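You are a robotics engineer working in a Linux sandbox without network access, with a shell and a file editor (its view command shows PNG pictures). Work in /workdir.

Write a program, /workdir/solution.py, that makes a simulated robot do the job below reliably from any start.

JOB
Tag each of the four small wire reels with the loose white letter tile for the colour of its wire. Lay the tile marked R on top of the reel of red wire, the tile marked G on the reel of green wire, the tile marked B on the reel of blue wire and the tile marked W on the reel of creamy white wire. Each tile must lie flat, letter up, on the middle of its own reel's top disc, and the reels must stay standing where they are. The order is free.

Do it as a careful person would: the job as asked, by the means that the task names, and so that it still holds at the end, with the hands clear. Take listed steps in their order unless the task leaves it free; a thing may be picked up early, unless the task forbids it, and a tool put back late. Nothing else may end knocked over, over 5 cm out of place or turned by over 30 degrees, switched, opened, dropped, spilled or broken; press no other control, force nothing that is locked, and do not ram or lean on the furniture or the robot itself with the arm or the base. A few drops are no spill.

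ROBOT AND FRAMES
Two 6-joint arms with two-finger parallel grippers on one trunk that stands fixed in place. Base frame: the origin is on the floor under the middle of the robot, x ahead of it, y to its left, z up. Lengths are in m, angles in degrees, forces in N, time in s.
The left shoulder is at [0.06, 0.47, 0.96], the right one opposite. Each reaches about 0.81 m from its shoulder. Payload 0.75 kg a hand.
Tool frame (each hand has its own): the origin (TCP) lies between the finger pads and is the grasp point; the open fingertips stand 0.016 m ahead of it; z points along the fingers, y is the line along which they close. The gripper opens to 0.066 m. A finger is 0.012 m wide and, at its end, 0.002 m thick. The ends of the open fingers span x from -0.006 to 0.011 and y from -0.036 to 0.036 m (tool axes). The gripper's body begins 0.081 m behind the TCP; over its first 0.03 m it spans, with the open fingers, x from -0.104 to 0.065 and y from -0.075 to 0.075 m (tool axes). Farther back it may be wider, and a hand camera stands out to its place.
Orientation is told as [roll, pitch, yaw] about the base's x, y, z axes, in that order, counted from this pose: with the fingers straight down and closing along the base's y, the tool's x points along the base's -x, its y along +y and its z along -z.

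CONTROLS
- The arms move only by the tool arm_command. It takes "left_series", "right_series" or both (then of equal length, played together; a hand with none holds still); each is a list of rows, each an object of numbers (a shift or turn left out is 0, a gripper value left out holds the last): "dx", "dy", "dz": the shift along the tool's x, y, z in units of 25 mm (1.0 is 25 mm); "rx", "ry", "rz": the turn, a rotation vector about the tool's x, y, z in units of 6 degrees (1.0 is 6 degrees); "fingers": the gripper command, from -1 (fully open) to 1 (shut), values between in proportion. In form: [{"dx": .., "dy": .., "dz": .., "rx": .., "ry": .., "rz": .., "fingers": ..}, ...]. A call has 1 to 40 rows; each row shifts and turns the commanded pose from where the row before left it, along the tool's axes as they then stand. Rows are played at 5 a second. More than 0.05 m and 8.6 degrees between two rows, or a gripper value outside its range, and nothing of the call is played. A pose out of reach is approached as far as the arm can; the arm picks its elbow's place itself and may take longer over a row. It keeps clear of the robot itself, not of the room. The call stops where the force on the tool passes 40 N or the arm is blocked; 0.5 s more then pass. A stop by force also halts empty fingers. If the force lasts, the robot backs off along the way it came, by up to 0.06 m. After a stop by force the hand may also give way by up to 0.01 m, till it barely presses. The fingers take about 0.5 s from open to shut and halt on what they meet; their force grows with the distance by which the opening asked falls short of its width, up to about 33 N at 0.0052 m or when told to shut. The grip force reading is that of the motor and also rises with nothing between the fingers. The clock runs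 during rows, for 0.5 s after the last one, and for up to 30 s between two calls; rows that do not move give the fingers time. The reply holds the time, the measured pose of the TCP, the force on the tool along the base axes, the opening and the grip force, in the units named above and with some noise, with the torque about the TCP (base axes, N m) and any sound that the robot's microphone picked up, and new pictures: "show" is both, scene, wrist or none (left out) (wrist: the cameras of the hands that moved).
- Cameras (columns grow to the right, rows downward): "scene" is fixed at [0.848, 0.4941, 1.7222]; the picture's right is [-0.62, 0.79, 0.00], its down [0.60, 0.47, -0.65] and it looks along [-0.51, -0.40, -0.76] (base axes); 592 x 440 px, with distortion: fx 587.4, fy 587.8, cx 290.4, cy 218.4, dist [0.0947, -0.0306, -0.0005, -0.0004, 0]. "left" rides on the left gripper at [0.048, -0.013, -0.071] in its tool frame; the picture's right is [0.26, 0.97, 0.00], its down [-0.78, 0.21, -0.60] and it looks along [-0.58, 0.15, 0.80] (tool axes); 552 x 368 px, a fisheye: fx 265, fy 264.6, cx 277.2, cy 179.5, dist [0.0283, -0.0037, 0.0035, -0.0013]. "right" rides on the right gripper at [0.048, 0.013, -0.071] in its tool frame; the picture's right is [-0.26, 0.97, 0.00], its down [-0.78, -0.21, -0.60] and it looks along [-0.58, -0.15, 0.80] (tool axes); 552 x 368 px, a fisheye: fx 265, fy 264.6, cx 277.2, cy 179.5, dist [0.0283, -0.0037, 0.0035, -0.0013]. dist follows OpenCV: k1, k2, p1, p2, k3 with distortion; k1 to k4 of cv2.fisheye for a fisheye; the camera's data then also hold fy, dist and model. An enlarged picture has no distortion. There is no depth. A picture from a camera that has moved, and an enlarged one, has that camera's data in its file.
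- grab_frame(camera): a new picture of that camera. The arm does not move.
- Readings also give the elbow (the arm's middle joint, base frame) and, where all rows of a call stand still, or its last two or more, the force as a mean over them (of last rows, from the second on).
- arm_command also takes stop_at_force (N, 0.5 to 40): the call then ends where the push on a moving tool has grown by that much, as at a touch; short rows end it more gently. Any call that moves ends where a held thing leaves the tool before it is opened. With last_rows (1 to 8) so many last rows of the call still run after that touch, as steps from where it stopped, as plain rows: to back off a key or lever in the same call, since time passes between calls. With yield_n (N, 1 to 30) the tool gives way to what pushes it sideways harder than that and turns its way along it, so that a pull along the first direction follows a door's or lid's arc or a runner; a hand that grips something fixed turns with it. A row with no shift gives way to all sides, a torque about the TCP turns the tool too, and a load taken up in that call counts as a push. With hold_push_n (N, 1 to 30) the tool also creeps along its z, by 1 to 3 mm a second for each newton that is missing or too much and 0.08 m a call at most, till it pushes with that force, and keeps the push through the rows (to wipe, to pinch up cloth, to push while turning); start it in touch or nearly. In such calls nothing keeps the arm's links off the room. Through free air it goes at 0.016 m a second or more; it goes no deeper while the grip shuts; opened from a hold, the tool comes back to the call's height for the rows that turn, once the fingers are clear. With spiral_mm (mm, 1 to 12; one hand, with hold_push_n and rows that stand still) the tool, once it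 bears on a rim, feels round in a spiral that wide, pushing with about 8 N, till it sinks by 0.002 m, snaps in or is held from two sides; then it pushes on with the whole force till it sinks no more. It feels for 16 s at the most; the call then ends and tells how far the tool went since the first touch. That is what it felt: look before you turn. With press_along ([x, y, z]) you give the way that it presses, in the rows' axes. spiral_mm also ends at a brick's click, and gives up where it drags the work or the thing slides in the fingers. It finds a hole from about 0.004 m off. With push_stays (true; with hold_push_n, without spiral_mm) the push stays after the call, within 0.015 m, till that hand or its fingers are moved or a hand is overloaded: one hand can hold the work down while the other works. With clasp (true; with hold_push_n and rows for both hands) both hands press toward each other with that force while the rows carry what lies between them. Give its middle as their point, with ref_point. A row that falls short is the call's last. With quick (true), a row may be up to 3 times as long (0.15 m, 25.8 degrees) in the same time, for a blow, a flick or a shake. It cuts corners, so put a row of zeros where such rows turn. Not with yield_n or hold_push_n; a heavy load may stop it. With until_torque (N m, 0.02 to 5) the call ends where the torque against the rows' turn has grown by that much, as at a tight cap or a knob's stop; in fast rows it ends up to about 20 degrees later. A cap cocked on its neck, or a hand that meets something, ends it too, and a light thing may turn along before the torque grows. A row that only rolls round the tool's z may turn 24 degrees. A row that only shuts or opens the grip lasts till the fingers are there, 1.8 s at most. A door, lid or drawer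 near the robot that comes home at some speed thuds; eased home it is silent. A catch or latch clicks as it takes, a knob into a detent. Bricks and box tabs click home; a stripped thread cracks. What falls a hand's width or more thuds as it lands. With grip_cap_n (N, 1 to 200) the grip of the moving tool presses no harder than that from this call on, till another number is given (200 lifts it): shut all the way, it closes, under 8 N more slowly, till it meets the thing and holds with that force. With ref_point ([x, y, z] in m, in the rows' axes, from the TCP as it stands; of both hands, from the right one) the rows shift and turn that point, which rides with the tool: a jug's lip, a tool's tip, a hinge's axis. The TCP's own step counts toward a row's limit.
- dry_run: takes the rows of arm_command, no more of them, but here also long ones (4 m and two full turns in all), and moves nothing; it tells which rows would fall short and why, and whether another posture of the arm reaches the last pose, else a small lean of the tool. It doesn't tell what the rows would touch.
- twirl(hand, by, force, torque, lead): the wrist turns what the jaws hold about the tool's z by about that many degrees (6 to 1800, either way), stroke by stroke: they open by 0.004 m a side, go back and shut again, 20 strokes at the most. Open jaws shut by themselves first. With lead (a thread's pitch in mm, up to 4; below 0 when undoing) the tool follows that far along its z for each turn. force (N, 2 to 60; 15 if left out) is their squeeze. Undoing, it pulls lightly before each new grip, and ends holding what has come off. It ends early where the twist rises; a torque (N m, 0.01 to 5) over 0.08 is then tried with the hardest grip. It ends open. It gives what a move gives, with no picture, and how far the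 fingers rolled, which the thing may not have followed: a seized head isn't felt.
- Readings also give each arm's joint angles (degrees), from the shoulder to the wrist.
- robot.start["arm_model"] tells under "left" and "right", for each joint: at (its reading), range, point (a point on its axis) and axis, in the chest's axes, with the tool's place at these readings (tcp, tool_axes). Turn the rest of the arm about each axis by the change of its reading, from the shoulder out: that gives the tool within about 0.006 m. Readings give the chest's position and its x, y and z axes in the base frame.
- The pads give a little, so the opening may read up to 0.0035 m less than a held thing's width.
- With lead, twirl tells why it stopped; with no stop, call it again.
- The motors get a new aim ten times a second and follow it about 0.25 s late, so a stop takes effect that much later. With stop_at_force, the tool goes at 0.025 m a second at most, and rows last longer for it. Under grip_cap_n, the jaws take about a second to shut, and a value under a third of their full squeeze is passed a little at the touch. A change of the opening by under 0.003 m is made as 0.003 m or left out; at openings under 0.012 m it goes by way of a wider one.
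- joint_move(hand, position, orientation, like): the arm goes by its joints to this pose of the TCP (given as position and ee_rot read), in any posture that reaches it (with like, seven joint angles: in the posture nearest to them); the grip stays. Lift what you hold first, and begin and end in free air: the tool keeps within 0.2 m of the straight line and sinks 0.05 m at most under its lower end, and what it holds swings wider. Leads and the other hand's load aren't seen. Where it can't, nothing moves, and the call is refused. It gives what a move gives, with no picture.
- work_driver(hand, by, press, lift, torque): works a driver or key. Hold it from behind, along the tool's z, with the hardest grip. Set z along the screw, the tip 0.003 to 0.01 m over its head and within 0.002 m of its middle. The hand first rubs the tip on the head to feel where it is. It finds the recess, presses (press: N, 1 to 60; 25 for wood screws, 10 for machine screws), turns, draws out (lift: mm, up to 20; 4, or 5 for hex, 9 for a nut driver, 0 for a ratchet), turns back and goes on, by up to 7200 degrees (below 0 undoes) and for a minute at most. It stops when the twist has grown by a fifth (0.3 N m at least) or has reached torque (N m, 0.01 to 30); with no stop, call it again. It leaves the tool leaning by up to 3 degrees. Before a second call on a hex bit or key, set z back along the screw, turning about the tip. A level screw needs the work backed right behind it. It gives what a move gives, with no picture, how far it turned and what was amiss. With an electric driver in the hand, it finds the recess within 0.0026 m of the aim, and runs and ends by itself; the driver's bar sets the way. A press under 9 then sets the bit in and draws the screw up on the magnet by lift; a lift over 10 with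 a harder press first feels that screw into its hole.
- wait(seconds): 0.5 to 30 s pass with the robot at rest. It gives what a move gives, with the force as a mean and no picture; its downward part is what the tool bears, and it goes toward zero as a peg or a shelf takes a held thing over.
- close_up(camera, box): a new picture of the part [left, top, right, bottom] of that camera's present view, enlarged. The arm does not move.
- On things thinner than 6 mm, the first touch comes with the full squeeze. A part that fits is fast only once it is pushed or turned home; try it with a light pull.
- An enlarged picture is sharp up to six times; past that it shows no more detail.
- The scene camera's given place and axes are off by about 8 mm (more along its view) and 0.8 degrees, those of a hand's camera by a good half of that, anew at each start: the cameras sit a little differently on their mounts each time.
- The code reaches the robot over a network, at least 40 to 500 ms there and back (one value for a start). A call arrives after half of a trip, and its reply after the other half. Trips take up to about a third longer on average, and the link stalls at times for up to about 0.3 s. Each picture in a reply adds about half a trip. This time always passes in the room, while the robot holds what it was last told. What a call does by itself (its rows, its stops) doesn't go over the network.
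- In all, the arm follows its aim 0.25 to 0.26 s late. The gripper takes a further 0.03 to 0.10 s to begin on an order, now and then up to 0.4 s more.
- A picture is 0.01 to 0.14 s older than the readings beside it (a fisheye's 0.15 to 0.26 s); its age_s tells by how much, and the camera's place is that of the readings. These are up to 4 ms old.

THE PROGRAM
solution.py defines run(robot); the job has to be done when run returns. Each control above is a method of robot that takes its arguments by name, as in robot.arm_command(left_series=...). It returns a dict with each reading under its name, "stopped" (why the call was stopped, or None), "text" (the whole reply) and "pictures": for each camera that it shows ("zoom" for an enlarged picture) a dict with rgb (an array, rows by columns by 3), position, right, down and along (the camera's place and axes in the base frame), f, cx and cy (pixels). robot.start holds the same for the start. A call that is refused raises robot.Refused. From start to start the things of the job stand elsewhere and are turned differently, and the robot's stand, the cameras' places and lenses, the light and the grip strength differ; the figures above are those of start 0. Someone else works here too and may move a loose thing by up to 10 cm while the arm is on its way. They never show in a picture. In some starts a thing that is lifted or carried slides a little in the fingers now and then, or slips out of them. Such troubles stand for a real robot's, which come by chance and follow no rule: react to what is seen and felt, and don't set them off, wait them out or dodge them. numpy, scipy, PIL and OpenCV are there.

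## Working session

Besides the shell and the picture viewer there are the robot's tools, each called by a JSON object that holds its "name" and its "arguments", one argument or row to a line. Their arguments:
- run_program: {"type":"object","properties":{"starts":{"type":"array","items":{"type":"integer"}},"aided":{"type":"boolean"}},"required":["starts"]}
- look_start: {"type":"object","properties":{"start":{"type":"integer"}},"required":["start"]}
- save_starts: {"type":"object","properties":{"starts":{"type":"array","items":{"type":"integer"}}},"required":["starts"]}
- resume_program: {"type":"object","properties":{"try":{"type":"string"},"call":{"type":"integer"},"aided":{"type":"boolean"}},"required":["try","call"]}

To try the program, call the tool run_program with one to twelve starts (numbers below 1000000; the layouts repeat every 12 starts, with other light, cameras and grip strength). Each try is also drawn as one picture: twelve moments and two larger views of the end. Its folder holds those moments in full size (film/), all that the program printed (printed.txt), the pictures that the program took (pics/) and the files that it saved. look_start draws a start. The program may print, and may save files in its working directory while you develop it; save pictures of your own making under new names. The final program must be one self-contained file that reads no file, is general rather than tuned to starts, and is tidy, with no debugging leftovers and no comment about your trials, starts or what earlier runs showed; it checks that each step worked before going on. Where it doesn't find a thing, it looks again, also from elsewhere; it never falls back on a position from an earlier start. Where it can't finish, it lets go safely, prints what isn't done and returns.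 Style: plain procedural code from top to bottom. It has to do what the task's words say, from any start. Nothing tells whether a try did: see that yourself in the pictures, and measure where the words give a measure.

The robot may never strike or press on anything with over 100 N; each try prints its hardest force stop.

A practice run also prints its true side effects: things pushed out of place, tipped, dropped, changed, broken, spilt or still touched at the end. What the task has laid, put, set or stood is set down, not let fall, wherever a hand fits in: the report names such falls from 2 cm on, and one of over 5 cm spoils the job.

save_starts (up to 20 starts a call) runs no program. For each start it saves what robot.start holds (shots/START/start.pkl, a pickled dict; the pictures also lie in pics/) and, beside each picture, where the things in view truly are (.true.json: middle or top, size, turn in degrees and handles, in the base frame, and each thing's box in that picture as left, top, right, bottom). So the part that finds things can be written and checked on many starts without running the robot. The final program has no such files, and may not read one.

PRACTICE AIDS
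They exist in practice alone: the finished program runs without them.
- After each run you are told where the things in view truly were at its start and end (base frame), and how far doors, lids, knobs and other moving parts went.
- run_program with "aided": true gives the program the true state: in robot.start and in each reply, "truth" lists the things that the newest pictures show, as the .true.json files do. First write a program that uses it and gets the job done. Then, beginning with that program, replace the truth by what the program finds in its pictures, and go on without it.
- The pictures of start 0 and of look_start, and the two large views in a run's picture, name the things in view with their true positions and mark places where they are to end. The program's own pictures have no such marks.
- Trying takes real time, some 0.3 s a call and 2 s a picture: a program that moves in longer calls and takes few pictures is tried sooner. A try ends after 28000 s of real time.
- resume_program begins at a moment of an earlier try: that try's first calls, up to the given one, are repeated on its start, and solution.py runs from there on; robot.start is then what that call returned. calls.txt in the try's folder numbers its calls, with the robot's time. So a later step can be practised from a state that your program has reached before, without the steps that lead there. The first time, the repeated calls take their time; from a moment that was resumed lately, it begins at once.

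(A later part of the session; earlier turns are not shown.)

{"name": "run_program", "arguments": {
  "starts": [108,109,110,111,112,113,114,115,116,117,118,119]
}}

```text
start 108: the program ran to its end; ended at 544 s after 296 calls; force stops 0; side effects: none; picture: runs/014_start108/film.png
truly, at the start (base frame, m): letter tile middle [0.38, -0.12, 0.721], turned -90.0 degrees; wire reel middle [0.38, -0.204, 0.741], turned 177.0 degrees; letter tile middle [0.375, 0.01, 0.721], turned -90.0 degrees; wire reel middle [0.392, -0.047, 0.741], turned -167.0 degrees; letter tile middle [0.375, 0.065, 0.721], turned -90.0 degrees; wire reel middle [0.41, 0.12, 0.741], turned -90.0 degrees; letter tile middle [0.389, 0.184, 0.721], turned 134.0 degrees; wire reel middle [0.375, 0.281, 0.741], turned -98.0 degrees; piano great d key middle [0.549, 0.227, 0.819], turned to -0.0 degrees (shut 0.0, open 3.0); piano great e key middle [0.547, 0.201, 0.819], turned to -0.0 degrees (shut 0.0, open 3.0); piano great c key middle [0.547, 0.253, 0.819], turned to -0.0 degrees (shut 0.0, open 3.0); piano great f key middle [0.546, 0.182, 0.819], turned to -0.0 degrees (shut 0.0, open 3.0); piano contra b key middle [0.546, 0.272, 0.819], turned to -0.0 degrees (shut 0.0, open 3.0); letter tile middle [0.432, -0.303, 0.897], turned -90.0 degrees; piano great g key middle [0.547, 0.157, 0.819], turned to -0.0 degrees (shut 0.0, open 3.0); piano contra a key middle [0.547, 0.297, 0.819], turned to -0.0 degrees (shut 0.0, open 3.0)
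truly, at the end (base frame, m): letter tile middle [0.382, -0.206, 0.764], turned -91.0 degrees; wire reel middle [0.38, -0.204, 0.741], turned 177.0 degrees; letter tile middle [0.395, -0.05, 0.764], turned -90.0 degrees; wire reel middle [0.392, -0.047, 0.741], turned -166.0 degrees; letter tile middle [0.409, 0.118, 0.764], turned -80.0 degrees; wire reel middle [0.41, 0.12, 0.741], turned -90.0 degrees; letter tile middle [0.375, 0.281, 0.764], turned 117.0 degrees; wire reel middle [0.375, 0.281, 0.741], turned -98.0 degrees; letter tile middle [0.432, -0.37, 0.897], turned -90.0 degrees; letter tile middle [0.432, -0.336, 0.897], turned -90.0 degrees; letter tile middle [0.432, -0.403, 0.897], turned -90.0 degrees; letter tile middle [0.432, -0.303, 0.897], turned -90.0 degrees; letter tile middle [0.432, -0.437, 0.897], turned -90.0 degrees; letter tile middle [0.432, -0.37, 0.828], turned -90.0 degrees; letter tile middle [0.432, -0.336, 0.828], turned -90.0 degrees; letter tile middle [0.432, -0.403, 0.828], turned -90.0 degrees
truly, parts that move: piano great d key turns from 0 (shut) to 3 (open) degrees: -0 at the start, -0 to -0 on the way, -0 at the end; piano great e key turns from 0 (shut) to 3 (open) degrees: -0 at the start, -0 to -0 on the way, -0 at the end; piano great c key turns from 0 (shut) to 3 (open) degrees: -0 at the start, -0 to -0 on the way, -0 at the end; piano great f key turns from 0 (shut) to 3 (open) degrees: -0 at the start, -0 to -0 on the way, -0 at the end; piano contra b key turns from 0 (shut) to 3 (open) degrees: -0 at the start, -0 to -0 on the way, -0 at the end; piano great g key turns from 0 (shut) to 3 (open) degrees: -0 at the start, -0 to -0 on the way, -0 at the end; piano contra a key turns from 0 (shut) to 3 (open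) degrees: -0 at the start, -0 to -0 on the way, -0 at the end; piano middle f key turns from 0 (shut) to 3 (open) degrees: -0 at the start, -0 to -0 on the way, -0 at the end
All four reels are tagged.

start 109: the program ran to its end; ended at 483 s after 251 calls; force stops 0; side effects: none; picture: runs/014_start109/film.png
truly, at the start (base frame, m): letter tile middle [0.33, -0.07, 0.721], turned -90.0 degrees; wire reel middle [0.332, -0.16, 0.741], turned 50.0 degrees; letter tile middle [0.325, 0.06, 0.721], turned -90.0 degrees; wire reel middle [0.368, -0.01, 0.741], turned -83.0 degrees; letter tile middle [0.307, 0.148, 0.721], turned -168.0 degrees; wire reel middle [0.378, 0.175, 0.741], turned -178.0 degrees; letter tile middle [0.32, 0.238, 0.721], turned 40.0 degrees; wire reel middle [0.378, 0.361, 0.741], turned -162.0 degrees; piano contra a key middle [0.497, 0.347, 0.819], turned to -0.0 degrees (shut 0.0, open 3.0); piano contra g key middle [0.497, 0.372, 0.819], turned to -0.0 degrees (shut 0.0, open 3.0); piano contra b key middle [0.496, 0.322, 0.819], turned to -0.0 degrees (shut 0.0, open 3.0); piano contra f key middle [0.496, 0.397, 0.819], turned to -0.0 degrees (shut 0.0, open 3.0); piano great c key middle [0.497, 0.303, 0.819], turned to -0.0 degrees (shut 0.0, open 3.0); piano contra e key middle [0.497, 0.416, 0.819], turned to -0.0 degrees (shut 0.0, open 3.0); piano contra g sharp key middle [0.533, 0.359, 0.827], turned to -0.0 degrees (shut 0.0, open 3.0); piano contra a sharp key middle [0.533, 0.332, 0.827], turned to -0.0 degrees (shut 0.0, open 3.0)
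truly, at the end (base frame, m): letter tile middle [0.333, -0.162, 0.764], turned -90.0 degrees; wire reel middle [0.332, -0.16, 0.741], turned 50.0 degrees; letter tile middle [0.366, -0.009, 0.764], turned -90.0 degrees; wire reel middle [0.368, -0.01, 0.741], turned -83.0 degrees; letter tile middle [0.378, 0.176, 0.764], turned -92.0 degrees; wire reel middle [0.378, 0.175, 0.741], turned -178.0 degrees; letter tile middle [0.378, 0.361, 0.764], turned 86.0 degrees; wire reel middle [0.378, 0.361, 0.741], turned -162.0 degrees; letter tile middle [0.382, -0.353, 0.897], turned -90.0 degrees; letter tile middle [0.382, -0.387, 0.897], turned -90.0 degrees; letter tile middle [0.382, -0.32, 0.897], turned -90.0 degrees; letter tile middle [0.382, -0.353, 0.828], turned -90.0 degrees; letter tile middle [0.382, -0.32, 0.828], turned -90.0 degrees; light box middle [0.395, -0.383, 0.829], turned -90.0 degrees; letter tile middle [0.382, -0.353, 0.758], turned -90.0 degrees; star tile middle [0.382, -0.387, 0.758], turned -90.0 degrees
truly, parts that move: piano contra a key turns from 0 (shut) to 3 (open) degrees: -0 at the start, -0 to -0 on the way, -0 at the end; piano contra g key turns from 0 (shut) to 3 (open) degrees: -0 at the start, -0 to -0 on the way, -0 at the end; piano contra b key turns from 0 (shut) to 3 (open) degrees: -0 at the start, -0 to -0 on the way, -0 at the end; piano contra f key turns from 0 (shut) to 3 (open) degrees: -0 at the start, -0 to -0 on the way, -0 at the end; piano great c key turns from 0 (shut) to 3 (open) degrees: -0 at the start, -0 to -0 on the way, -0 at the end; piano contra e key turns from 0 (shut) to 3 (open) degrees: -0 at the start, -0 to -0 on the way, -0 at the end; piano contra g sharp key turns from 0 (shut) to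 3 (open) degrees: -0 at the start, -0 to -0 on the way, -0 at the end; piano contra a sharp key turns from 0 (shut) to 3 (open) degrees: -0 at the start, -0 to -0 on the way, -0 at the end
All four reels are tagged.

start 110: the program ran to its end; ended at 399 s after 200 calls; force stops 0; side effects: none; picture: runs/014_start110/film.png
truly, at the start (base frame, m): letter tile middle [0.43, -0.12, 0.721], turned -90.0 degrees; wire reel middle [0.483, -0.205, 0.741], turned 175.0 degrees; letter tile middle [0.425, 0.01, 0.721], turned -90.0 degrees; wire reel middle [0.447, -0.05, 0.741], turned -67.0 degrees; letter tile middle [0.425, 0.065, 0.721], turned -90.0 degrees; wire reel middle [0.46, 0.12, 0.741], turned -90.0 degrees; letter tile middle [0.446, 0.194, 0.721], turned 38.0 degrees; wire reel middle [0.429, 0.293, 0.741], turned -69.0 degrees; piano middle c key middle [0.597, -0.077, 0.819], turned to -0.0 degrees (shut 0.0, open 3.0); piano middle d key middle [0.599, -0.102, 0.819], turned to -0.0 degrees (shut 0.0, open 3.0); piano small b key middle [0.596, -0.058, 0.819], turned to -0.0 degrees (shut 0.0, open 3.0); piano middle e key middle [0.597, -0.128, 0.819], turned to -0.0 degrees (shut 0.0, open 3.0); piano middle f key middle [0.596, -0.147, 0.819], turned to -0.0 degrees (shut 0.0, open 3.0); piano contra b key middle [0.596, 0.272, 0.819], turned to -0.0 degrees (shut 0.0, open 3.0); piano great c key middle [0.597, 0.253, 0.819], turned to -0.0 degrees (shut 0.0, open 3.0); piano small a key middle [0.597, -0.033, 0.819], turned to -0.0 degrees (shut 0.0, open 3.0)
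truly, at the end (base frame, m): letter tile middle [0.484, -0.205, 0.764], turned -91.0 degrees; wire reel middle [0.483, -0.205, 0.741], turned 175.0 degrees; letter tile middle [0.449, -0.053, 0.764], turned -91.0 degrees; wire reel middle [0.447, -0.05, 0.741], turned -67.0 degrees; letter tile middle [0.462, 0.122, 0.764], turned -90.0 degrees; wire reel middle [0.46, 0.12, 0.741], turned -90.0 degrees; letter tile middle [0.427, 0.293, 0.764], turned 54.0 degrees; wire reel middle [0.429, 0.293, 0.741], turned -69.0 degrees; letter tile middle [0.482, -0.37, 0.897], turned -90.0 degrees; letter tile middle [0.482, -0.336, 0.897], turned -90.0 degrees; letter tile middle [0.482, -0.403, 0.897], turned -90.0 degrees; letter tile middle [0.482, -0.303, 0.897], turned -90.0 degrees; letter tile middle [0.482, -0.437, 0.897], turned -90.0 degrees; letter tile middle [0.482, -0.37, 0.828], turned -90.0 degrees; letter tile middle [0.482, -0.336, 0.828], turned -90.0 degrees; letter tile middle [0.482, -0.403, 0.828], turned -90.0 degrees
truly, parts that move: piano middle c key turns from 0 (shut) to 3 (open) degrees: -0 at the start, -0 to -0 on the way, -0 at the end; piano middle d key turns from 0 (shut) to 3 (open) degrees: -0 at the start, -0 to -0 on the way, -0 at the end; piano small b key turns from 0 (shut) to 3 (open) degrees: -0 at the start, -0 to -0 on the way, -0 at the end; piano middle e key turns from 0 (shut) to 3 (open) degrees: -0 at the start, -0 to -0 on the way, -0 at the end; piano middle f key turns from 0 (shut) to 3 (open) degrees: -0 at the start, -0 to -0 on the way, -0 at the end; piano contra b key turns from 0 (shut) to 3 (open) degrees: -0 at the start, -0 to -0 on the way, -0 at the end; piano great c key turns from 0 (shut) to 3 (open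) degrees: -0 at the start, -0 to -0 on the way, -0 at the end; piano small a key turns from 0 (shut) to 3 (open) degrees: -0 at the start, -0 to -0 on the way, -0 at the end
All four reels are tagged.

start 111: the program ran to its end; ended at 547 s after 298 calls; force stops 0; side effects: none; picture: runs/014_start111/film.png
truly, at the start (base frame, m): letter tile middle [0.426, -0.135, 0.721], turned -99.0 degrees; wire reel middle [0.4, -0.216, 0.741], turned -152.0 degrees; letter tile middle [0.36, -0.009, 0.721], turned 2.0 degrees; wire reel middle [0.433, -0.054, 0.741], turned 105.0 degrees; letter tile middle [0.375, 0.065, 0.721], turned -90.0 degrees; wire reel middle [0.383, 0.128, 0.741], turned 90.0 degrees; letter tile middle [0.397, 0.2, 0.721], turned -49.0 degrees; wire reel middle [0.385, 0.306, 0.741], turned -27.0 degrees; piano middle e key middle [0.547, -0.128, 0.819], turned to -0.0 degrees (shut 0.0, open 3.0); piano middle f key middle [0.546, -0.147, 0.819], turned to -0.0 degrees (shut 0.0, open 3.0); piano middle d key middle [0.549, -0.103, 0.819], turned to -0.0 degrees (shut 0.0, open 3.0); piano middle c key middle [0.547, -0.077, 0.819], turned to -0.0 degrees (shut 0.0, open 3.0); piano middle g key middle [0.547, -0.172, 0.819], turned to -0.0 degrees (shut 0.0, open 3.0); piano small b key middle [0.546, -0.058, 0.819], turned to -0.0 degrees (shut 0.0, open 3.0); letter tile middle [0.431, -0.303, 0.897], turned -90.0 degrees; piano middle a key middle [0.547, -0.198, 0.819], turned to -0.0 degrees (shut 0.0, open 3.0)
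truly, at the end (base frame, m): letter tile middle [0.401, -0.216, 0.764], turned -85.0 degrees; wire reel middle [0.4, -0.216, 0.741], turned -152.0 degrees; letter tile middle [0.433, -0.055, 0.764], turned 60.0 degrees; wire reel middle [0.433, -0.054, 0.741], turned 105.0 degrees; letter tile middle [0.383, 0.129, 0.764], turned -90.0 degrees; wire reel middle [0.383, 0.128, 0.741], turned 90.0 degrees; letter tile middle [0.384, 0.308, 0.764], turned -65.0 degrees; wire reel middle [0.385, 0.306, 0.741], turned -27.0 degrees; letter tile middle [0.431, -0.37, 0.897], turned -90.0 degrees; letter tile middle [0.431, -0.337, 0.897], turned -90.0 degrees; letter tile middle [0.431, -0.404, 0.897], turned -90.0 degrees; letter tile middle [0.431, -0.303, 0.897], turned -90.0 degrees; letter tile middle [0.431, -0.437, 0.897], turned -90.0 degrees; letter tile middle [0.431, -0.37, 0.828], turned -90.0 degrees; letter tile middle [0.431, -0.337, 0.828], turned -90.0 degrees; letter tile middle [0.431, -0.404, 0.828], turned -90.0 degrees
truly, parts that move: piano middle e key turns from 0 (shut) to 3 (open) degrees: -0 at the start, -0 to -0 on the way, -0 at the end; piano middle f key turns from 0 (shut) to 3 (open) degrees: -0 at the start, -0 to -0 on the way, -0 at the end; piano middle d key turns from 0 (shut) to 3 (open) degrees: -0 at the start, -0 to -0 on the way, -0 at the end; piano middle c key turns from 0 (shut) to 3 (open) degrees: -0 at the start, -0 to -0 on the way, -0 at the end; piano middle g key turns from 0 (shut) to 3 (open) degrees: -0 at the start, -0 to -0 on the way, -0 at the end; piano small b key turns from 0 (shut) to 3 (open) degrees: -0 at the start, -0 to -0 on the way, -0 at the end; piano middle a key turns from 0 (shut) to 3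 (open) degrees: -0 at the start, -0 to -0 on the way, -0 at the end; piano great b key turns from 0 (shut) to 3 (open) degrees: -0 at the start, -0 to -0 on the way, -0 at the end
All four reels are tagged.

start 112: the program ran to its end; ended at 489 s after 250 calls; force stops 0; side effects: none; picture: runs/014_start112/film.png
truly, at the start (base frame, m): letter tile middle [0.33, -0.12, 0.721], turned -90.0 degrees; wire reel middle [0.371, -0.188, 0.741], turned -165.0 degrees; letter tile middle [0.325, 0.01, 0.721], turned -90.0 degrees; wire reel middle [0.347, -0.047, 0.741], turned 74.0 degrees; letter tile middle [0.325, 0.065, 0.721], turned -90.0 degrees; wire reel middle [0.319, 0.123, 0.741], turned 88.0 degrees; letter tile middle [0.338, 0.221, 0.721], turned -114.0 degrees; wire reel middle [0.335, 0.303, 0.741], turned 92.0 degrees; piano contra b key middle [0.496, 0.271, 0.819], turned to -0.0 degrees (shut 0.0, open 3.0); piano contra a key middle [0.497, 0.297, 0.819], turned to -0.0 degrees (shut 0.0, open 3.0); piano great c key middle [0.497, 0.253, 0.819], turned to -0.0 degrees (shut 0.0, open 3.0); piano contra g key middle [0.497, 0.322, 0.819], turned to -0.0 degrees (shut 0.0, open 3.0); piano great d key middle [0.499, 0.227, 0.819], turned to -0.0 degrees (shut 0.0, open 3.0); piano contra f key middle [0.496, 0.347, 0.819], turned to -0.0 degrees (shut 0.0, open 3.0); piano contra a sharp key middle [0.533, 0.282, 0.827], turned to -0.0 degrees (shut 0.0, open 3.0); piano great e key middle [0.497, 0.201, 0.819], turned to -0.0 degrees (shut 0.0, open 3.0)
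truly, at the end (base frame, m): letter tile middle [0.37, -0.19, 0.764], turned -91.0 degrees; wire reel middle [0.371, -0.188, 0.741], turned -165.0 degrees; letter tile middle [0.347, -0.048, 0.764], turned -92.0 degrees; wire reel middle [0.347, -0.047, 0.741], turned 74.0 degrees; letter tile middle [0.319, 0.123, 0.764], turned -90.0 degrees; wire reel middle [0.319, 0.123, 0.741], turned 88.0 degrees; letter tile middle [0.336, 0.302, 0.764], turned -99.0 degrees; wire reel middle [0.335, 0.303, 0.741], turned 92.0 degrees; letter tile middle [0.381, -0.37, 0.897], turned -90.0 degrees; letter tile middle [0.381, -0.337, 0.897], turned -90.0 degrees; letter tile middle [0.381, -0.404, 0.897], turned -90.0 degrees; letter tile middle [0.381, -0.303, 0.897], turned -90.0 degrees; letter tile middle [0.381, -0.437, 0.897], turned -90.0 degrees; letter tile middle [0.381, -0.37, 0.828], turned -90.0 degrees; letter tile middle [0.381, -0.337, 0.828], turned -90.0 degrees; letter tile middle [0.381, -0.404, 0.828], turned -90.0 degrees
truly, parts that move: piano contra b key turns from 0 (shut) to 3 (open) degrees: -0 at the start, -0 to -0 on the way, -0 at the end; piano contra a key turns from 0 (shut) to 3 (open) degrees: -0 at the start, -0 to -0 on the way, -0 at the end; piano great c key turns from 0 (shut) to 3 (open) degrees: -0 at the start, -0 to -0 on the way, -0 at the end; piano contra g key turns from 0 (shut) to 3 (open) degrees: -0 at the start, -0 to -0 on the way, -0 at the end; piano great d key turns from 0 (shut) to 3 (open) degrees: -0 at the start, -0 to -0 on the way, -0 at the end; piano contra f key turns from 0 (shut) to 3 (open) degrees: -0 at the start, -0 to -0 on the way, -0 at the end; piano contra a sharp key turns from 0 (shut)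 to 3 (open) degrees: -0 at the start, -0 to -0 on the way, -0 at the end; piano great e key turns from 0 (shut) to 3 (open) degrees: -0 at the start, -0 to -0 on the way, -0 at the end
All four reels are tagged.

start 113: the program ran to its end; ended at 309 s after 168 calls; force stops 0; side effects: none; picture: runs/014_start113/film.png
truly, at the start (base frame, m): letter tile middle [0.38, -0.07, 0.721], turned -90.0 degrees; wire reel middle [0.391, -0.161, 0.741], turned 29.0 degrees; letter tile middle [0.375, 0.06, 0.721], turned -90.0 degrees; wire reel middle [0.426, 0.004, 0.741], turned 70.0 degrees; letter tile middle [0.375, 0.115, 0.721], turned -90.0 degrees; wire reel middle [0.432, 0.174, 0.741], turned 11.0 degrees; letter tile middle [0.373, 0.264, 0.721], turned -119.0 degrees; wire reel middle [0.433, 0.354, 0.741], turned 100.0 degrees; piano contra b key middle [0.546, 0.322, 0.819], turned to -0.0 degrees (shut 0.0, open 3.0); piano great c key middle [0.547, 0.303, 0.819], turned to -0.0 degrees (shut 0.0, open 3.0); piano contra a key middle [0.547, 0.347, 0.819], turned to -0.0 degrees (shut 0.0, open 3.0); piano great d key middle [0.549, 0.277, 0.819], turned to -0.0 degrees (shut 0.0, open 3.0); piano contra g key middle [0.547, 0.372, 0.819], turned to -0.0 degrees (shut 0.0, open 3.0); piano great e key middle [0.547, 0.251, 0.819], turned to -0.0 degrees (shut 0.0, open 3.0); piano contra f key middle [0.546, 0.397, 0.819], turned to -0.0 degrees (shut 0.0, open 3.0); piano great f key middle [0.546, 0.232, 0.819], turned to -0.0 degrees (shut 0.0, open 3.0)
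truly, at the end (base frame, m): letter tile middle [0.392, -0.162, 0.764], turned -90.0 degrees; wire reel middle [0.391, -0.161, 0.741], turned 29.0 degrees; letter tile middle [0.426, 0.004, 0.764], turned -105.0 degrees; wire reel middle [0.426, 0.004, 0.741], turned 70.0 degrees; letter tile middle [0.433, 0.173, 0.764], turned -90.0 degrees; wire reel middle [0.432, 0.174, 0.741], turned 11.0 degrees; letter tile middle [0.433, 0.355, 0.764], turned -89.0 degrees; wire reel middle [0.433, 0.354, 0.741], turned 100.0 degrees; letter tile middle [0.432, -0.353, 0.897], turned -90.0 degrees; letter tile middle [0.432, -0.387, 0.897], turned -90.0 degrees; letter tile middle [0.432, -0.32, 0.897], turned -90.0 degrees; letter tile middle [0.432, -0.286, 0.897], turned -90.0 degrees; letter tile middle [0.432, -0.253, 0.897], turned -90.0 degrees; letter tile middle [0.432, -0.353, 0.828], turned -90.0 degrees; light box power switch middle [0.449, -0.493, 0.943], turned to 7.0 degrees (shut -7.0, open 7.0); letter tile middle [0.432, -0.32, 0.828], turned -90.0 degrees
truly, parts that move: piano contra b key turns from 0 (shut) to 3 (open) degrees: -0 at the start, -0 to -0 on the way, -0 at the end; piano great c key turns from 0 (shut) to 3 (open) degrees: -0 at the start, -0 to -0 on the way, -0 at the end; piano contra a key turns from 0 (shut) to 3 (open) degrees: -0 at the start, -0 to -0 on the way, -0 at the end; piano great d key turns from 0 (shut) to 3 (open) degrees: -0 at the start, -0 to -0 on the way, -0 at the end; piano contra g key turns from 0 (shut) to 3 (open) degrees: -0 at the start, -0 to -0 on the way, -0 at the end; piano great e key turns from 0 (shut) to 3 (open) degrees: -0 at the start, -0 to -0 on the way, -0 at the end; piano contra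 f key turns from 0 (shut) to 3 (open) degrees: -0 at the start, -0 to -0 on the way, -0 at the end; piano great f key turns from 0 (shut) to 3 (open) degrees: -0 at the start, -0 to -0 on the way, -0 at the end
All four reels are tagged.

start 114: the program ran to its end; ended at 482 s after 245 calls; force stops 0; side effects: none; picture: runs/014_start114/film.png
truly, at the start (base frame, m): letter tile middle [0.33, -0.07, 0.721], turned -90.0 degrees; wire reel middle [0.346, -0.162, 0.741], turned -39.0 degrees; letter tile middle [0.325, 0.061, 0.721], turned -89.0 degrees; wire reel middle [0.346, 0.01, 0.741], turned 74.0 degrees; letter tile middle [0.325, 0.115, 0.721], turned -90.0 degrees; wire reel middle [0.374, 0.172, 0.741], turned 93.0 degrees; letter tile middle [0.345, 0.262, 0.721], turned 100.0 degrees; wire reel middle [0.363, 0.367, 0.741], turned 86.0 degrees; piano contra f key middle [0.496, 0.397, 0.819], turned to -0.0 degrees (shut 0.0, open 3.0); piano contra e key middle [0.497, 0.416, 0.819], turned to -0.0 degrees (shut 0.0, open 3.0); piano contra g key middle [0.497, 0.372, 0.819], turned to -0.0 degrees (shut 0.0, open 3.0); piano contra d key middle [0.499, 0.442, 0.819], turned to -0.0 degrees (shut 0.0, open 3.0); piano contra a key middle [0.497, 0.347, 0.819], turned to -0.0 degrees (shut 0.0, open 3.0); piano contra c key middle [0.497, 0.467, 0.819], turned to -0.0 degrees (shut 0.0, open 3.0); piano contra b key middle [0.496, 0.322, 0.819], turned to -0.0 degrees (shut 0.0, open 3.0); piano contra f sharp key middle [0.533, 0.386, 0.827], turned to -0.0 degrees (shut 0.0, open 3.0)
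truly, at the end (base frame, m): letter tile middle [0.346, -0.163, 0.764], turned -90.0 degrees; wire reel middle [0.346, -0.162, 0.741], turned -39.0 degrees; letter tile middle [0.348, 0.009, 0.764], turned -89.0 degrees; wire reel middle [0.346, 0.01, 0.741], turned 74.0 degrees; letter tile middle [0.375, 0.173, 0.764], turned -90.0 degrees; wire reel middle [0.374, 0.172, 0.741], turned 93.0 degrees; letter tile middle [0.364, 0.367, 0.764], turned 100.0 degrees; wire reel middle [0.363, 0.367, 0.741], turned 86.0 degrees; letter tile middle [0.382, -0.353, 0.897], turned -90.0 degrees; letter tile middle [0.382, -0.387, 0.897], turned -90.0 degrees; letter tile middle [0.382, -0.32, 0.897], turned -90.0 degrees; letter tile middle [0.382, -0.353, 0.828], turned -90.0 degrees; letter tile middle [0.382, -0.32, 0.828], turned -90.0 degrees; light box middle [0.395, -0.383, 0.829], turned -90.0 degrees; letter tile middle [0.382, -0.286, 0.828], turned -90.0 degrees; letter tile middle [0.382, -0.253, 0.828], turned -90.0 degrees
truly, parts that move: piano contra f key turns from 0 (shut) to 3 (open) degrees: -0 at the start, -0 to -0 on the way, -0 at the end; piano contra e key turns from 0 (shut) to 3 (open) degrees: -0 at the start, -0 to -0 on the way, -0 at the end; piano contra g key turns from 0 (shut) to 3 (open) degrees: -0 at the start, -0 to -0 on the way, -0 at the end; piano contra d key turns from 0 (shut) to 3 (open) degrees: -0 at the start, -0 to -0 on the way, -0 at the end; piano contra a key turns from 0 (shut) to 3 (open) degrees: -0 at the start, -0 to -0 on the way, -0 at the end; piano contra c key turns from 0 (shut) to 3 (open) degrees: -0 at the start, -0 to -0 on the way, -0 at the end; piano contra b key turns from 0 (shut) to 3 (open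) degrees: -0 at the start, -0 to -0 on the way, -0 at the end; piano contra f sharp key turns from 0 (shut) to 3 (open) degrees: -0 at the start, -0 to -0 on the way, -0 at the end
All four reels are tagged.

start 115: the program ran to its end; ended at 777 s after 234 calls; force stops 0; side effects: none; picture: runs/014_start115/film.png
truly, at the start (base frame, m): letter tile middle [0.317, -0.128, 0.721], turned -88.0 degrees; wire reel middle [0.342, -0.229, 0.741], turned -86.0 degrees; letter tile middle [0.325, 0.011, 0.721], turned -90.0 degrees; wire reel middle [0.326, -0.04, 0.741], turned 25.0 degrees; letter tile middle [0.325, 0.065, 0.721], turned -90.0 degrees; wire reel middle [0.36, 0.12, 0.741], turned -90.0 degrees; letter tile middle [0.393, 0.212, 0.721], turned -80.0 degrees; wire reel middle [0.358, 0.304, 0.741], turned -94.0 degrees; piano middle f key middle [0.496, -0.147, 0.819], turned to -0.0 degrees (shut 0.0, open 3.0); piano middle e key middle [0.497, -0.128, 0.819], turned to -0.0 degrees (shut 0.0, open 3.0); piano middle d key middle [0.499, -0.102, 0.819], turned to -0.0 degrees (shut 0.0, open 3.0); piano middle g key middle [0.497, -0.172, 0.819], turned to -0.0 degrees (shut 0.0, open 3.0); piano middle c key middle [0.497, -0.077, 0.819], turned to -0.0 degrees (shut 0.0, open 3.0); letter tile middle [0.382, -0.303, 0.897], turned -90.0 degrees; piano middle a key middle [0.497, -0.198, 0.819], turned to -0.0 degrees (shut 0.0, open 3.0); piano small b key middle [0.496, -0.058, 0.819], turned to -0.0 degrees (shut 0.0, open 3.0)
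truly, at the end (base frame, m): letter tile middle [0.342, -0.229, 0.764], turned -88.0 degrees; wire reel middle [0.342, -0.229, 0.741], turned -86.0 degrees; letter tile middle [0.325, 0.011, 0.721], turned -90.0 degrees; wire reel middle [0.326, -0.04, 0.741], turned 25.0 degrees; letter tile middle [0.362, 0.12, 0.764], turned -90.0 degrees; wire reel middle [0.36, 0.12, 0.741], turned -90.0 degrees; letter tile middle [0.361, 0.305, 0.764], turned -96.0 degrees; wire reel middle [0.358, 0.304, 0.741], turned -94.0 degrees; letter tile middle [0.382, -0.37, 0.897], turned -90.0 degrees; letter tile middle [0.382, -0.336, 0.897], turned -90.0 degrees; letter tile middle [0.382, -0.403, 0.897], turned -90.0 degrees; letter tile middle [0.382, -0.303, 0.897], turned -90.0 degrees; letter tile middle [0.382, -0.437, 0.897], turned -90.0 degrees; letter tile middle [0.382, -0.37, 0.828], turned -90.0 degrees; letter tile middle [0.382, -0.336, 0.828], turned -90.0 degrees; letter tile middle [0.382, -0.403, 0.828], turned -90.0 degrees
truly, parts that move: piano middle f key turns from 0 (shut) to 3 (open) degrees: -0 at the start, -0 to -0 on the way, -0 at the end; piano middle e key turns from 0 (shut) to 3 (open) degrees: -0 at the start, -0 to -0 on the way, -0 at the end; piano middle d key turns from 0 (shut) to 3 (open) degrees: -0 at the start, -0 to -0 on the way, -0 at the end; piano middle g key turns from 0 (shut) to 3 (open) degrees: -0 at the start, -0 to -0 on the way, -0 at the end; piano middle c key turns from 0 (shut) to 3 (open) degrees: -0 at the start, -0 to -0 on the way, -0 at the end; piano middle a key turns from 0 (shut) to 3 (open) degrees: -0 at the start, -0 to -0 on the way, -0 at the end; piano small b key turns from 0 (shut) to 3 (open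) degrees: -0 at the start, -0 to -0 on the way, -0 at the end; piano contra b key turns from 0 (shut) to 3 (open) degrees: -0 at the start, -0 to -0 on the way, -0 at the end
Not on their reels: tiles G

start 116: the program ran to its end; ended at 1312 s after 478 calls; force stops 0; side effects: none; picture: runs/014_start116/film.png
truly, at the start (base frame, m): letter tile middle [0.401, -0.14, 0.721], turned 167.0 degrees; wire reel middle [0.38, -0.224, 0.741], turned -89.0 degrees; letter tile middle [0.375, 0.01, 0.721], turned -89.0 degrees; wire reel middle [0.389, -0.04, 0.741], turned -10.0 degrees; letter tile middle [0.375, 0.065, 0.721], turned -90.0 degrees; wire reel middle [0.41, 0.12, 0.741], turned -90.0 degrees; letter tile middle [0.372, 0.187, 0.721], turned 116.0 degrees; wire reel middle [0.38, 0.305, 0.741], turned 128.0 degrees; letter tile middle [0.431, -0.303, 0.897], turned -90.0 degrees; piano middle f key middle [0.546, -0.147, 0.819], turned to -0.0 degrees (shut 0.0, open 3.0); piano middle e key middle [0.547, -0.128, 0.819], turned to -0.0 degrees (shut 0.0, open 3.0); piano great f key middle [0.546, 0.182, 0.819], turned to -0.0 degrees (shut 0.0, open 3.0); piano great e key middle [0.547, 0.201, 0.819], turned to -0.0 degrees (shut 0.0, open 3.0); piano great g key middle [0.547, 0.157, 0.819], turned to -0.0 degrees (shut 0.0, open 3.0); piano middle d key middle [0.549, -0.103, 0.819], turned to -0.0 degrees (shut 0.0, open 3.0); piano middle g key middle [0.547, -0.172, 0.819], turned to -0.0 degrees (shut 0.0, open 3.0)
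truly, at the end (base frame, m): letter tile middle [0.381, -0.226, 0.764], turned 107.0 degrees; wire reel middle [0.38, -0.224, 0.741], turned -89.0 degrees; letter tile middle [0.467, 0.059, 0.721], turned -89.0 degrees; wire reel middle [0.389, -0.041, 0.741], turned -10.0 degrees; letter tile middle [0.411, 0.121, 0.764], turned -90.0 degrees; wire reel middle [0.41, 0.12, 0.741], turned -90.0 degrees; letter tile middle [0.38, 0.308, 0.764], turned 101.0 degrees; wire reel middle [0.38, 0.305, 0.741], turned 128.0 degrees; letter tile middle [0.431, -0.37, 0.897], turned -90.0 degrees; letter tile middle [0.431, -0.337, 0.897], turned -90.0 degrees; letter tile middle [0.431, -0.404, 0.897], turned -90.0 degrees; letter tile middle [0.431, -0.303, 0.897], turned -90.0 degrees; letter tile middle [0.431, -0.437, 0.897], turned -90.0 degrees; letter tile middle [0.431, -0.37, 0.828], turned -90.0 degrees; letter tile middle [0.431, -0.337, 0.828], turned -90.0 degrees; letter tile middle [0.431, -0.404, 0.828], turned -90.0 degrees
truly, parts that move: piano middle f key turns from 0 (shut) to 3 (open) degrees: -0 at the start, -0 to -0 on the way, -0 at the end; piano middle e key turns from 0 (shut) to 3 (open) degrees: -0 at the start, -0 to -0 on the way, -0 at the end; piano great f key turns from 0 (shut) to 3 (open) degrees: -0 at the start, -0 to -0 on the way, -0 at the end; piano great e key turns from 0 (shut) to 3 (open) degrees: -0 at the start, -0 to -0 on the way, -0 at the end; piano great g key turns from 0 (shut) to 3 (open) degrees: -0 at the start, -0 to -0 on the way, -0 at the end; piano middle d key turns from 0 (shut) to 3 (open) degrees: -0 at the start, -0 to -0 on the way, -0 at the end; piano middle g key turns from 0 (shut) to 3 (open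) degrees: -0 at the start, -0 to -0 on the way, -0 at the end; piano middle c key turns from 0 (shut) to 3 (open) degrees: -0 at the start, -0 to -0 on the way, -0 at the end
Not on their reels: tiles G

start 117: the program ran to its end; ended at 363 s after 172 calls; force stops 0; side effects: none; picture: runs/014_start117/film.png
truly, at the start (base frame, m): letter tile middle [0.443, -0.077, 0.721], turned 73.0 degrees; wire reel middle [0.429, -0.178, 0.741], turned -175.0 degrees; letter tile middle [0.425, 0.06, 0.721], turned -90.0 degrees; wire reel middle [0.474, -0.002, 0.741], turned 56.0 degrees; letter tile middle [0.446, 0.097, 0.721], turned -90.0 degrees; wire reel middle [0.46, 0.17, 0.742], turned -90.0 degrees; letter tile middle [0.438, 0.233, 0.721], turned 56.0 degrees; wire reel middle [0.466, 0.329, 0.741], turned 120.0 degrees; piano great d key middle [0.599, 0.277, 0.819], turned to -0.0 degrees (shut 0.0, open 3.0); piano great c key middle [0.597, 0.303, 0.819], turned to -0.0 degrees (shut 0.0, open 3.0); piano great e key middle [0.597, 0.251, 0.819], turned to -0.0 degrees (shut 0.0, open 3.0); piano contra b key middle [0.596, 0.321, 0.819], turned to -0.0 degrees (shut 0.0, open 3.0); piano great f key middle [0.596, 0.232, 0.819], turned to -0.0 degrees (shut 0.0, open 3.0); piano contra a key middle [0.597, 0.347, 0.819], turned to -0.0 degrees (shut 0.0, open 3.0); piano great g key middle [0.597, 0.207, 0.819], turned to -0.0 degrees (shut 0.0, open 3.0); letter tile middle [0.481, -0.253, 0.897], turned -90.0 degrees
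truly, at the end (base frame, m): letter tile middle [0.43, -0.177, 0.764], turned 119.0 degrees; wire reel middle [0.429, -0.178, 0.741], turned -175.0 degrees; letter tile middle [0.475, -0.002, 0.764], turned -121.0 degrees; wire reel middle [0.474, -0.002, 0.741], turned 56.0 degrees; letter tile middle [0.46, 0.174, 0.764], turned -89.0 degrees; wire reel middle [0.458, 0.173, 0.741], turned -89.0 degrees; letter tile middle [0.468, 0.33, 0.764], turned 71.0 degrees; wire reel middle [0.466, 0.329, 0.741], turned 120.0 degrees; letter tile middle [0.481, -0.354, 0.897], turned -90.0 degrees; letter tile middle [0.481, -0.387, 0.897], turned -90.0 degrees; letter tile middle [0.481, -0.32, 0.897], turned -90.0 degrees; letter tile middle [0.481, -0.287, 0.897], turned -90.0 degrees; letter tile middle [0.481, -0.354, 0.828], turned -90.0 degrees; letter tile middle [0.481, -0.32, 0.828], turned -90.0 degrees; light box power switch middle [0.499, -0.493, 0.943], turned to 7.0 degrees (shut -7.0, open 7.0); letter tile middle [0.481, -0.287, 0.828], turned -90.0 degrees
truly, parts that move: piano great d key turns from 0 (shut) to 3 (open) degrees: -0 at the start, -0 to -0 on the way, -0 at the end; piano great c key turns from 0 (shut) to 3 (open) degrees: -0 at the start, -0 to -0 on the way, -0 at the end; piano great e key turns from 0 (shut) to 3 (open) degrees: -0 at the start, -0 to -0 on the way, -0 at the end; piano contra b key turns from 0 (shut) to 3 (open) degrees: -0 at the start, -0 to -0 on the way, -0 at the end; piano great f key turns from 0 (shut) to 3 (open) degrees: -0 at the start, -0 to -0 on the way, -0 at the end; piano contra a key turns from 0 (shut) to 3 (open) degrees: -0 at the start, -0 to -0 on the way, -0 at the end; piano great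 g key turns from 0 (shut) to 3 (open) degrees: -0 at the start, -0 to -0 on the way, -0 at the end; piano middle f key turns from 0 (shut) to 3 (open) degrees: -0 at the start, -0 to -0 on the way, -0 at the end
All four reels are tagged.

start 118: the program ran to its end; ended at 416 s after 207 calls; force stops 0; side effects: none; picture: runs/014_start118/film.png
truly, at the start (base frame, m): letter tile middle [0.368, -0.126, 0.721], turned 90.0 degrees; wire reel middle [0.429, -0.221, 0.741], turned 6.0 degrees; letter tile middle [0.375, 0.01, 0.721], turned -90.0 degrees; wire reel middle [0.391, -0.062, 0.741], turned -58.0 degrees; letter tile middle [0.375, 0.065, 0.721], turned -90.0 degrees; wire reel middle [0.41, 0.12, 0.741], turned -90.0 degrees; letter tile middle [0.437, 0.223, 0.721], turned 68.0 degrees; wire reel middle [0.375, 0.314, 0.741], turned -63.0 degrees; piano contra b key middle [0.546, 0.271, 0.819], turned to -0.0 degrees (shut 0.0, open 3.0); piano great c key middle [0.547, 0.253, 0.819], turned to -0.0 degrees (shut 0.0, open 3.0); piano contra a key middle [0.547, 0.297, 0.819], turned to -0.0 degrees (shut 0.0, open 3.0); piano great d key middle [0.549, 0.227, 0.819], turned to -0.0 degrees (shut 0.0, open 3.0); piano contra g key middle [0.547, 0.322, 0.819], turned to -0.0 degrees (shut 0.0, open 3.0); letter tile middle [0.431, -0.303, 0.897], turned -90.0 degrees; piano great e key middle [0.547, 0.201, 0.819], turned to -0.0 degrees (shut 0.0, open 3.0); piano contra a sharp key middle [0.583, 0.282, 0.827], turned to -0.0 degrees (shut 0.0, open 3.0)
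truly, at the end (base frame, m): letter tile middle [0.429, -0.224, 0.764], turned 45.0 degrees; wire reel middle [0.429, -0.221, 0.741], turned 6.0 degrees; letter tile middle [0.391, -0.065, 0.764], turned -90.0 degrees; wire reel middle [0.391, -0.062, 0.741], turned -57.0 degrees; letter tile middle [0.413, 0.121, 0.764], turned -90.0 degrees; wire reel middle [0.41, 0.12, 0.741], turned -90.0 degrees; letter tile middle [0.376, 0.314, 0.764], turned 82.0 degrees; wire reel middle [0.375, 0.314, 0.741], turned -63.0 degrees; letter tile middle [0.431, -0.37, 0.897], turned -90.0 degrees; letter tile middle [0.431, -0.337, 0.897], turned -90.0 degrees; letter tile middle [0.431, -0.404, 0.897], turned -90.0 degrees; letter tile middle [0.431, -0.303, 0.897], turned -90.0 degrees; letter tile middle [0.431, -0.437, 0.897], turned -90.0 degrees; letter tile middle [0.431, -0.37, 0.828], turned -90.0 degrees; letter tile middle [0.431, -0.337, 0.828], turned -90.0 degrees; letter tile middle [0.431, -0.404, 0.828], turned -90.0 degrees
truly, parts that move: piano contra b key turns from 0 (shut) to 3 (open) degrees: -0 at the start, -0 to -0 on the way, -0 at the end; piano great c key turns from 0 (shut) to 3 (open) degrees: -0 at the start, -0 to -0 on the way, -0 at the end; piano contra a key turns from 0 (shut) to 3 (open) degrees: -0 at the start, -0 to -0 on the way, -0 at the end; piano great d key turns from 0 (shut) to 3 (open) degrees: -0 at the start, -0 to -0 on the way, -0 at the end; piano contra g key turns from 0 (shut) to 3 (open) degrees: -0 at the start, -0 to -0 on the way, -0 at the end; piano great e key turns from 0 (shut) to 3 (open) degrees: -0 at the start, -0 to -0 on the way, -0 at the end; piano contra a sharp key turns from 0 (shut) to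 3 (open) degrees: -0 at the start, -0 to -0 on the way, -0 at the end; piano middle f key turns from 0 (shut) to 3 (open) degrees: -0 at the start, -0 to -0 on the way, -0 at the end
All four reels are tagged.

start 119: the program ran to its end; ended at 402 s after 225 calls; force stops 0; side effects: none; picture: runs/014_start119/film.png
truly, at the start (base frame, m): letter tile middle [0.418, -0.119, 0.721], turned -102.0 degrees; wire reel middle [0.368, -0.246, 0.741], turned -100.0 degrees; letter tile middle [0.375, 0.01, 0.721], turned -90.0 degrees; wire reel middle [0.427, -0.045, 0.741], turned 80.0 degrees; letter tile middle [0.375, 0.065, 0.721], turned -90.0 degrees; wire reel middle [0.41, 0.12, 0.741], turned -90.0 degrees; letter tile middle [0.392, 0.218, 0.721], turned -168.0 degrees; wire reel middle [0.389, 0.317, 0.741], turned 2.0 degrees; piano great c key middle [0.547, 0.253, 0.819], turned to -0.0 degrees (shut 0.0, open 3.0); piano contra b key middle [0.546, 0.272, 0.819], turned to -0.0 degrees (shut 0.0, open 3.0); letter tile middle [0.432, -0.303, 0.897], turned -90.0 degrees; piano great d key middle [0.549, 0.227, 0.819], turned to -0.0 degrees (shut 0.0, open 3.0); piano contra a key middle [0.547, 0.297, 0.819], turned to -0.0 degrees (shut 0.0, open 3.0); piano great e key middle [0.547, 0.201, 0.819], turned to -0.0 degrees (shut 0.0, open 3.0); piano contra g key middle [0.547, 0.322, 0.819], turned to -0.0 degrees (shut 0.0, open 3.0); piano great f key middle [0.546, 0.182, 0.819], turned to -0.0 degrees (shut 0.0, open 3.0)
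truly, at the end (base frame, m): letter tile middle [0.369, -0.247, 0.764], turned -57.0 degrees; wire reel middle [0.368, -0.246, 0.741], turned -100.0 degrees; letter tile middle [0.427, -0.045, 0.764], turned -90.0 degrees; wire reel middle [0.427, -0.045, 0.741], turned 80.0 degrees; letter tile middle [0.411, 0.12, 0.764], turned -91.0 degrees; wire reel middle [0.41, 0.12, 0.741], turned -90.0 degrees; letter tile middle [0.391, 0.316, 0.764], turned -137.0 degrees; wire reel middle [0.389, 0.317, 0.741], turned 2.0 degrees; letter tile middle [0.432, -0.37, 0.897], turned -90.0 degrees; letter tile middle [0.432, -0.336, 0.897], turned -90.0 degrees; letter tile middle [0.432, -0.403, 0.897], turned -90.0 degrees; letter tile middle [0.432, -0.303, 0.897], turned -90.0 degrees; letter tile middle [0.432, -0.437, 0.897], turned -90.0 degrees; letter tile middle [0.432, -0.37, 0.828], turned -90.0 degrees; letter tile middle [0.432, -0.336, 0.828], turned -90.0 degrees; letter tile middle [0.432, -0.403, 0.828], turned -90.0 degrees
truly, parts that move: piano great c key turns from 0 (shut) to 3 (open) degrees: -0 at the start, -0 to -0 on the way, -0 at the end; piano contra b key turns from 0 (shut) to 3 (open) degrees: -0 at the start, -0 to -0 on the way, -0 at the end; piano great d key turns from 0 (shut) to 3 (open) degrees: -0 at the start, -0 to -0 on the way, -0 at the end; piano contra a key turns from 0 (shut) to 3 (open) degrees: -0 at the start, -0 to -0 on the way, -0 at the end; piano great e key turns from 0 (shut) to 3 (open) degrees: -0 at the start, -0 to -0 on the way, -0 at the end; piano contra g key turns from 0 (shut) to 3 (open) degrees: -0 at the start, -0 to -0 on the way, -0 at the end; piano great f key turns from 0 (shut) to 3 (open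) degrees: -0 at the start, -0 to -0 on the way, -0 at the end; piano middle f key turns from 0 (shut) to 3 (open) degrees: -0 at the start, -0 to -0 on the way, -0 at the end
All four reels are tagged.
```

```bash
cd /workdir; ls; ls runs | tail -30; wc -l src/*; cat my/build.sh my/summ.sh my/dbg.py
```

```text
__pycache__
my
pics
runs
shots
solution.py
src
start0
010_start0
011_start0
012_start1
012_start3
012_start6
012_start8
013_start100
013_start101
013_start102
013_start103
013_start104
013_start105
013_start106
013_start107
013_start96
013_start97
013_start98
013_start99
014_start108
014_start109
014_start110
014_start111
014_start112
014_start113
014_start114
014_start115
014_start116
014_start117
014_start118
014_start119
   96 src/a_base.py
  214 src/b_vision.py
  204 src/c_find.py
  237 src/d_move.py
  125 src/e_map.py
   63 src/f_room.py
  186 src/g_plan.py
  329 src/h_act.py
 1454 total
#!/bin/bash
cd /workdir; cat src/[a-y]_*.py "$@" > solution.py; python3 -m py_compile solution.py && echo built $(wc -l < solution.py) lines
#!/bin/bash
# anomalies of runs
for d in "$@"; do echo "== $d"; python3 - "$d" <<'P'
import sys,re,ast
for l in open(sys.argv[1]+'/log.txt'):
    w=l.split(); k=w[1]; show=False
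    if k in('STOPPED','SOUND','EXC') or (k=='placed' and w[2]=='False'): show=True
    elif k=='plan': print('  ',l.strip()[:110]); continue
    elif k=='shut' and abs(float(w[2])-.0317)>.001: show=True
    elif k=='held':
        v=ast.literal_eval(l[l.index('['):l.index(']')+1]); show=float(w[2])<.9 or max(map(abs,v[:3]))>3 or max(map(abs,v[3:]))>3
    elif k=='track':
        v=ast.literal_eval(l[l.index('['):l.index(']')+1]); T=[re.split('[:/]',x) for x in w[2:] if ':' in x]
        show=float(T[0][1])<.75 or int(T[0][2])<12 or max(map(abs,v[:3]))>3 or any(t[0][0]=='r' and int(t[3])>=40 and float(t[1])<.55 for t in T[1:])
    elif k in('down','set') and '[' in l:
        v=ast.literal_eval(l[l.index('['):l.index(']')+1]); show=max(map(abs,v[:2]))>3.2
    if show: print('  !',l.strip()[:230])
P
done


import pickle
LOG = open("log.txt", "w", buffering=1)
CALLS = [0]
def fmt(v):
    if isinstance(v, np.ndarray) and v.shape == (6,): return str((v * [1e3, 1e3, 1e3, 1 / DEG, 1 / DEG, 1 / DEG]).round(1).tolist())
    if isinstance(v, np.ndarray): return str(v.round(4).tolist())
    if isinstance(v, float): return "%.4g" % v
    if isinstance(v, tuple): return "(" + " ".join(map(fmt, v)) + ")"
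    return str(v)
def note(*a): print("#%d" % CALLS[0], *map(fmt, a), file=LOG)
def note_map(scene, hands):
    note("MAP", *["%s%s%s(%.3f,%.3f%s)" % (t["kind"][0], t["name"], "" if t["seen"] else "?", *t["pose"][:2, 3], ",%.0f%s" % (heading(t["pose"][:3, 0]) / DEG, "^" * int(t["pose"][2, 3] > .75)) if t["kind"] == "tile" else "") for t in all_things(scene)], "edge %.3f box %.3f" % (scene["board"][0, 3], scene["box"]))
_play, _take_readings, _take_in, _place_view = play, take_readings, take_in, place_view
def take_readings(hand, reply):
    _take_readings(hand, reply); hand["force"] = np.array(reply[hand["side"] + "_force"])
def play(hand, aims, opening=None, rest=0, **options):
    r = _play(hand, aims, opening, rest, **options); CALLS[0] += (len(aims) + rest + 39) // 40
    if r["stopped"]: note("STOPPED", r["stopped"], "|", r["text"][:300].replace("\n", " "), hand["opening"])
    elif "sound" in r or "heard" in r["text"] or "thud" in r["text"]: note("SOUND", r["text"][-200:].replace("\n", " "))
    return r
def take_in(scene, hand, view, slack):
    T = _take_in(scene, hand, view, slack)
    note("look", hand["side"], " ".join("%s%s%s:%.2f/%d" % (t["kind"][0], t["name"], "^" * int(t["pose"][2, 3] > .75), t["match"], t["pinned"]) for t in T), drift_at(hand, view["joints"]), str((hand["offsets"] / DEG).round(1).tolist()))
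    return T
def place_view(hand, view):
    pickle.dump(dict(read=view["read"], drift=drift_at(hand, view["joints"]), **{k: hand[k] for k in ("side", "mount", "held", "opening")}), open("state%03d.pkl" % CALLS[0], "wb"))
    return _place_view(hand, view)
```

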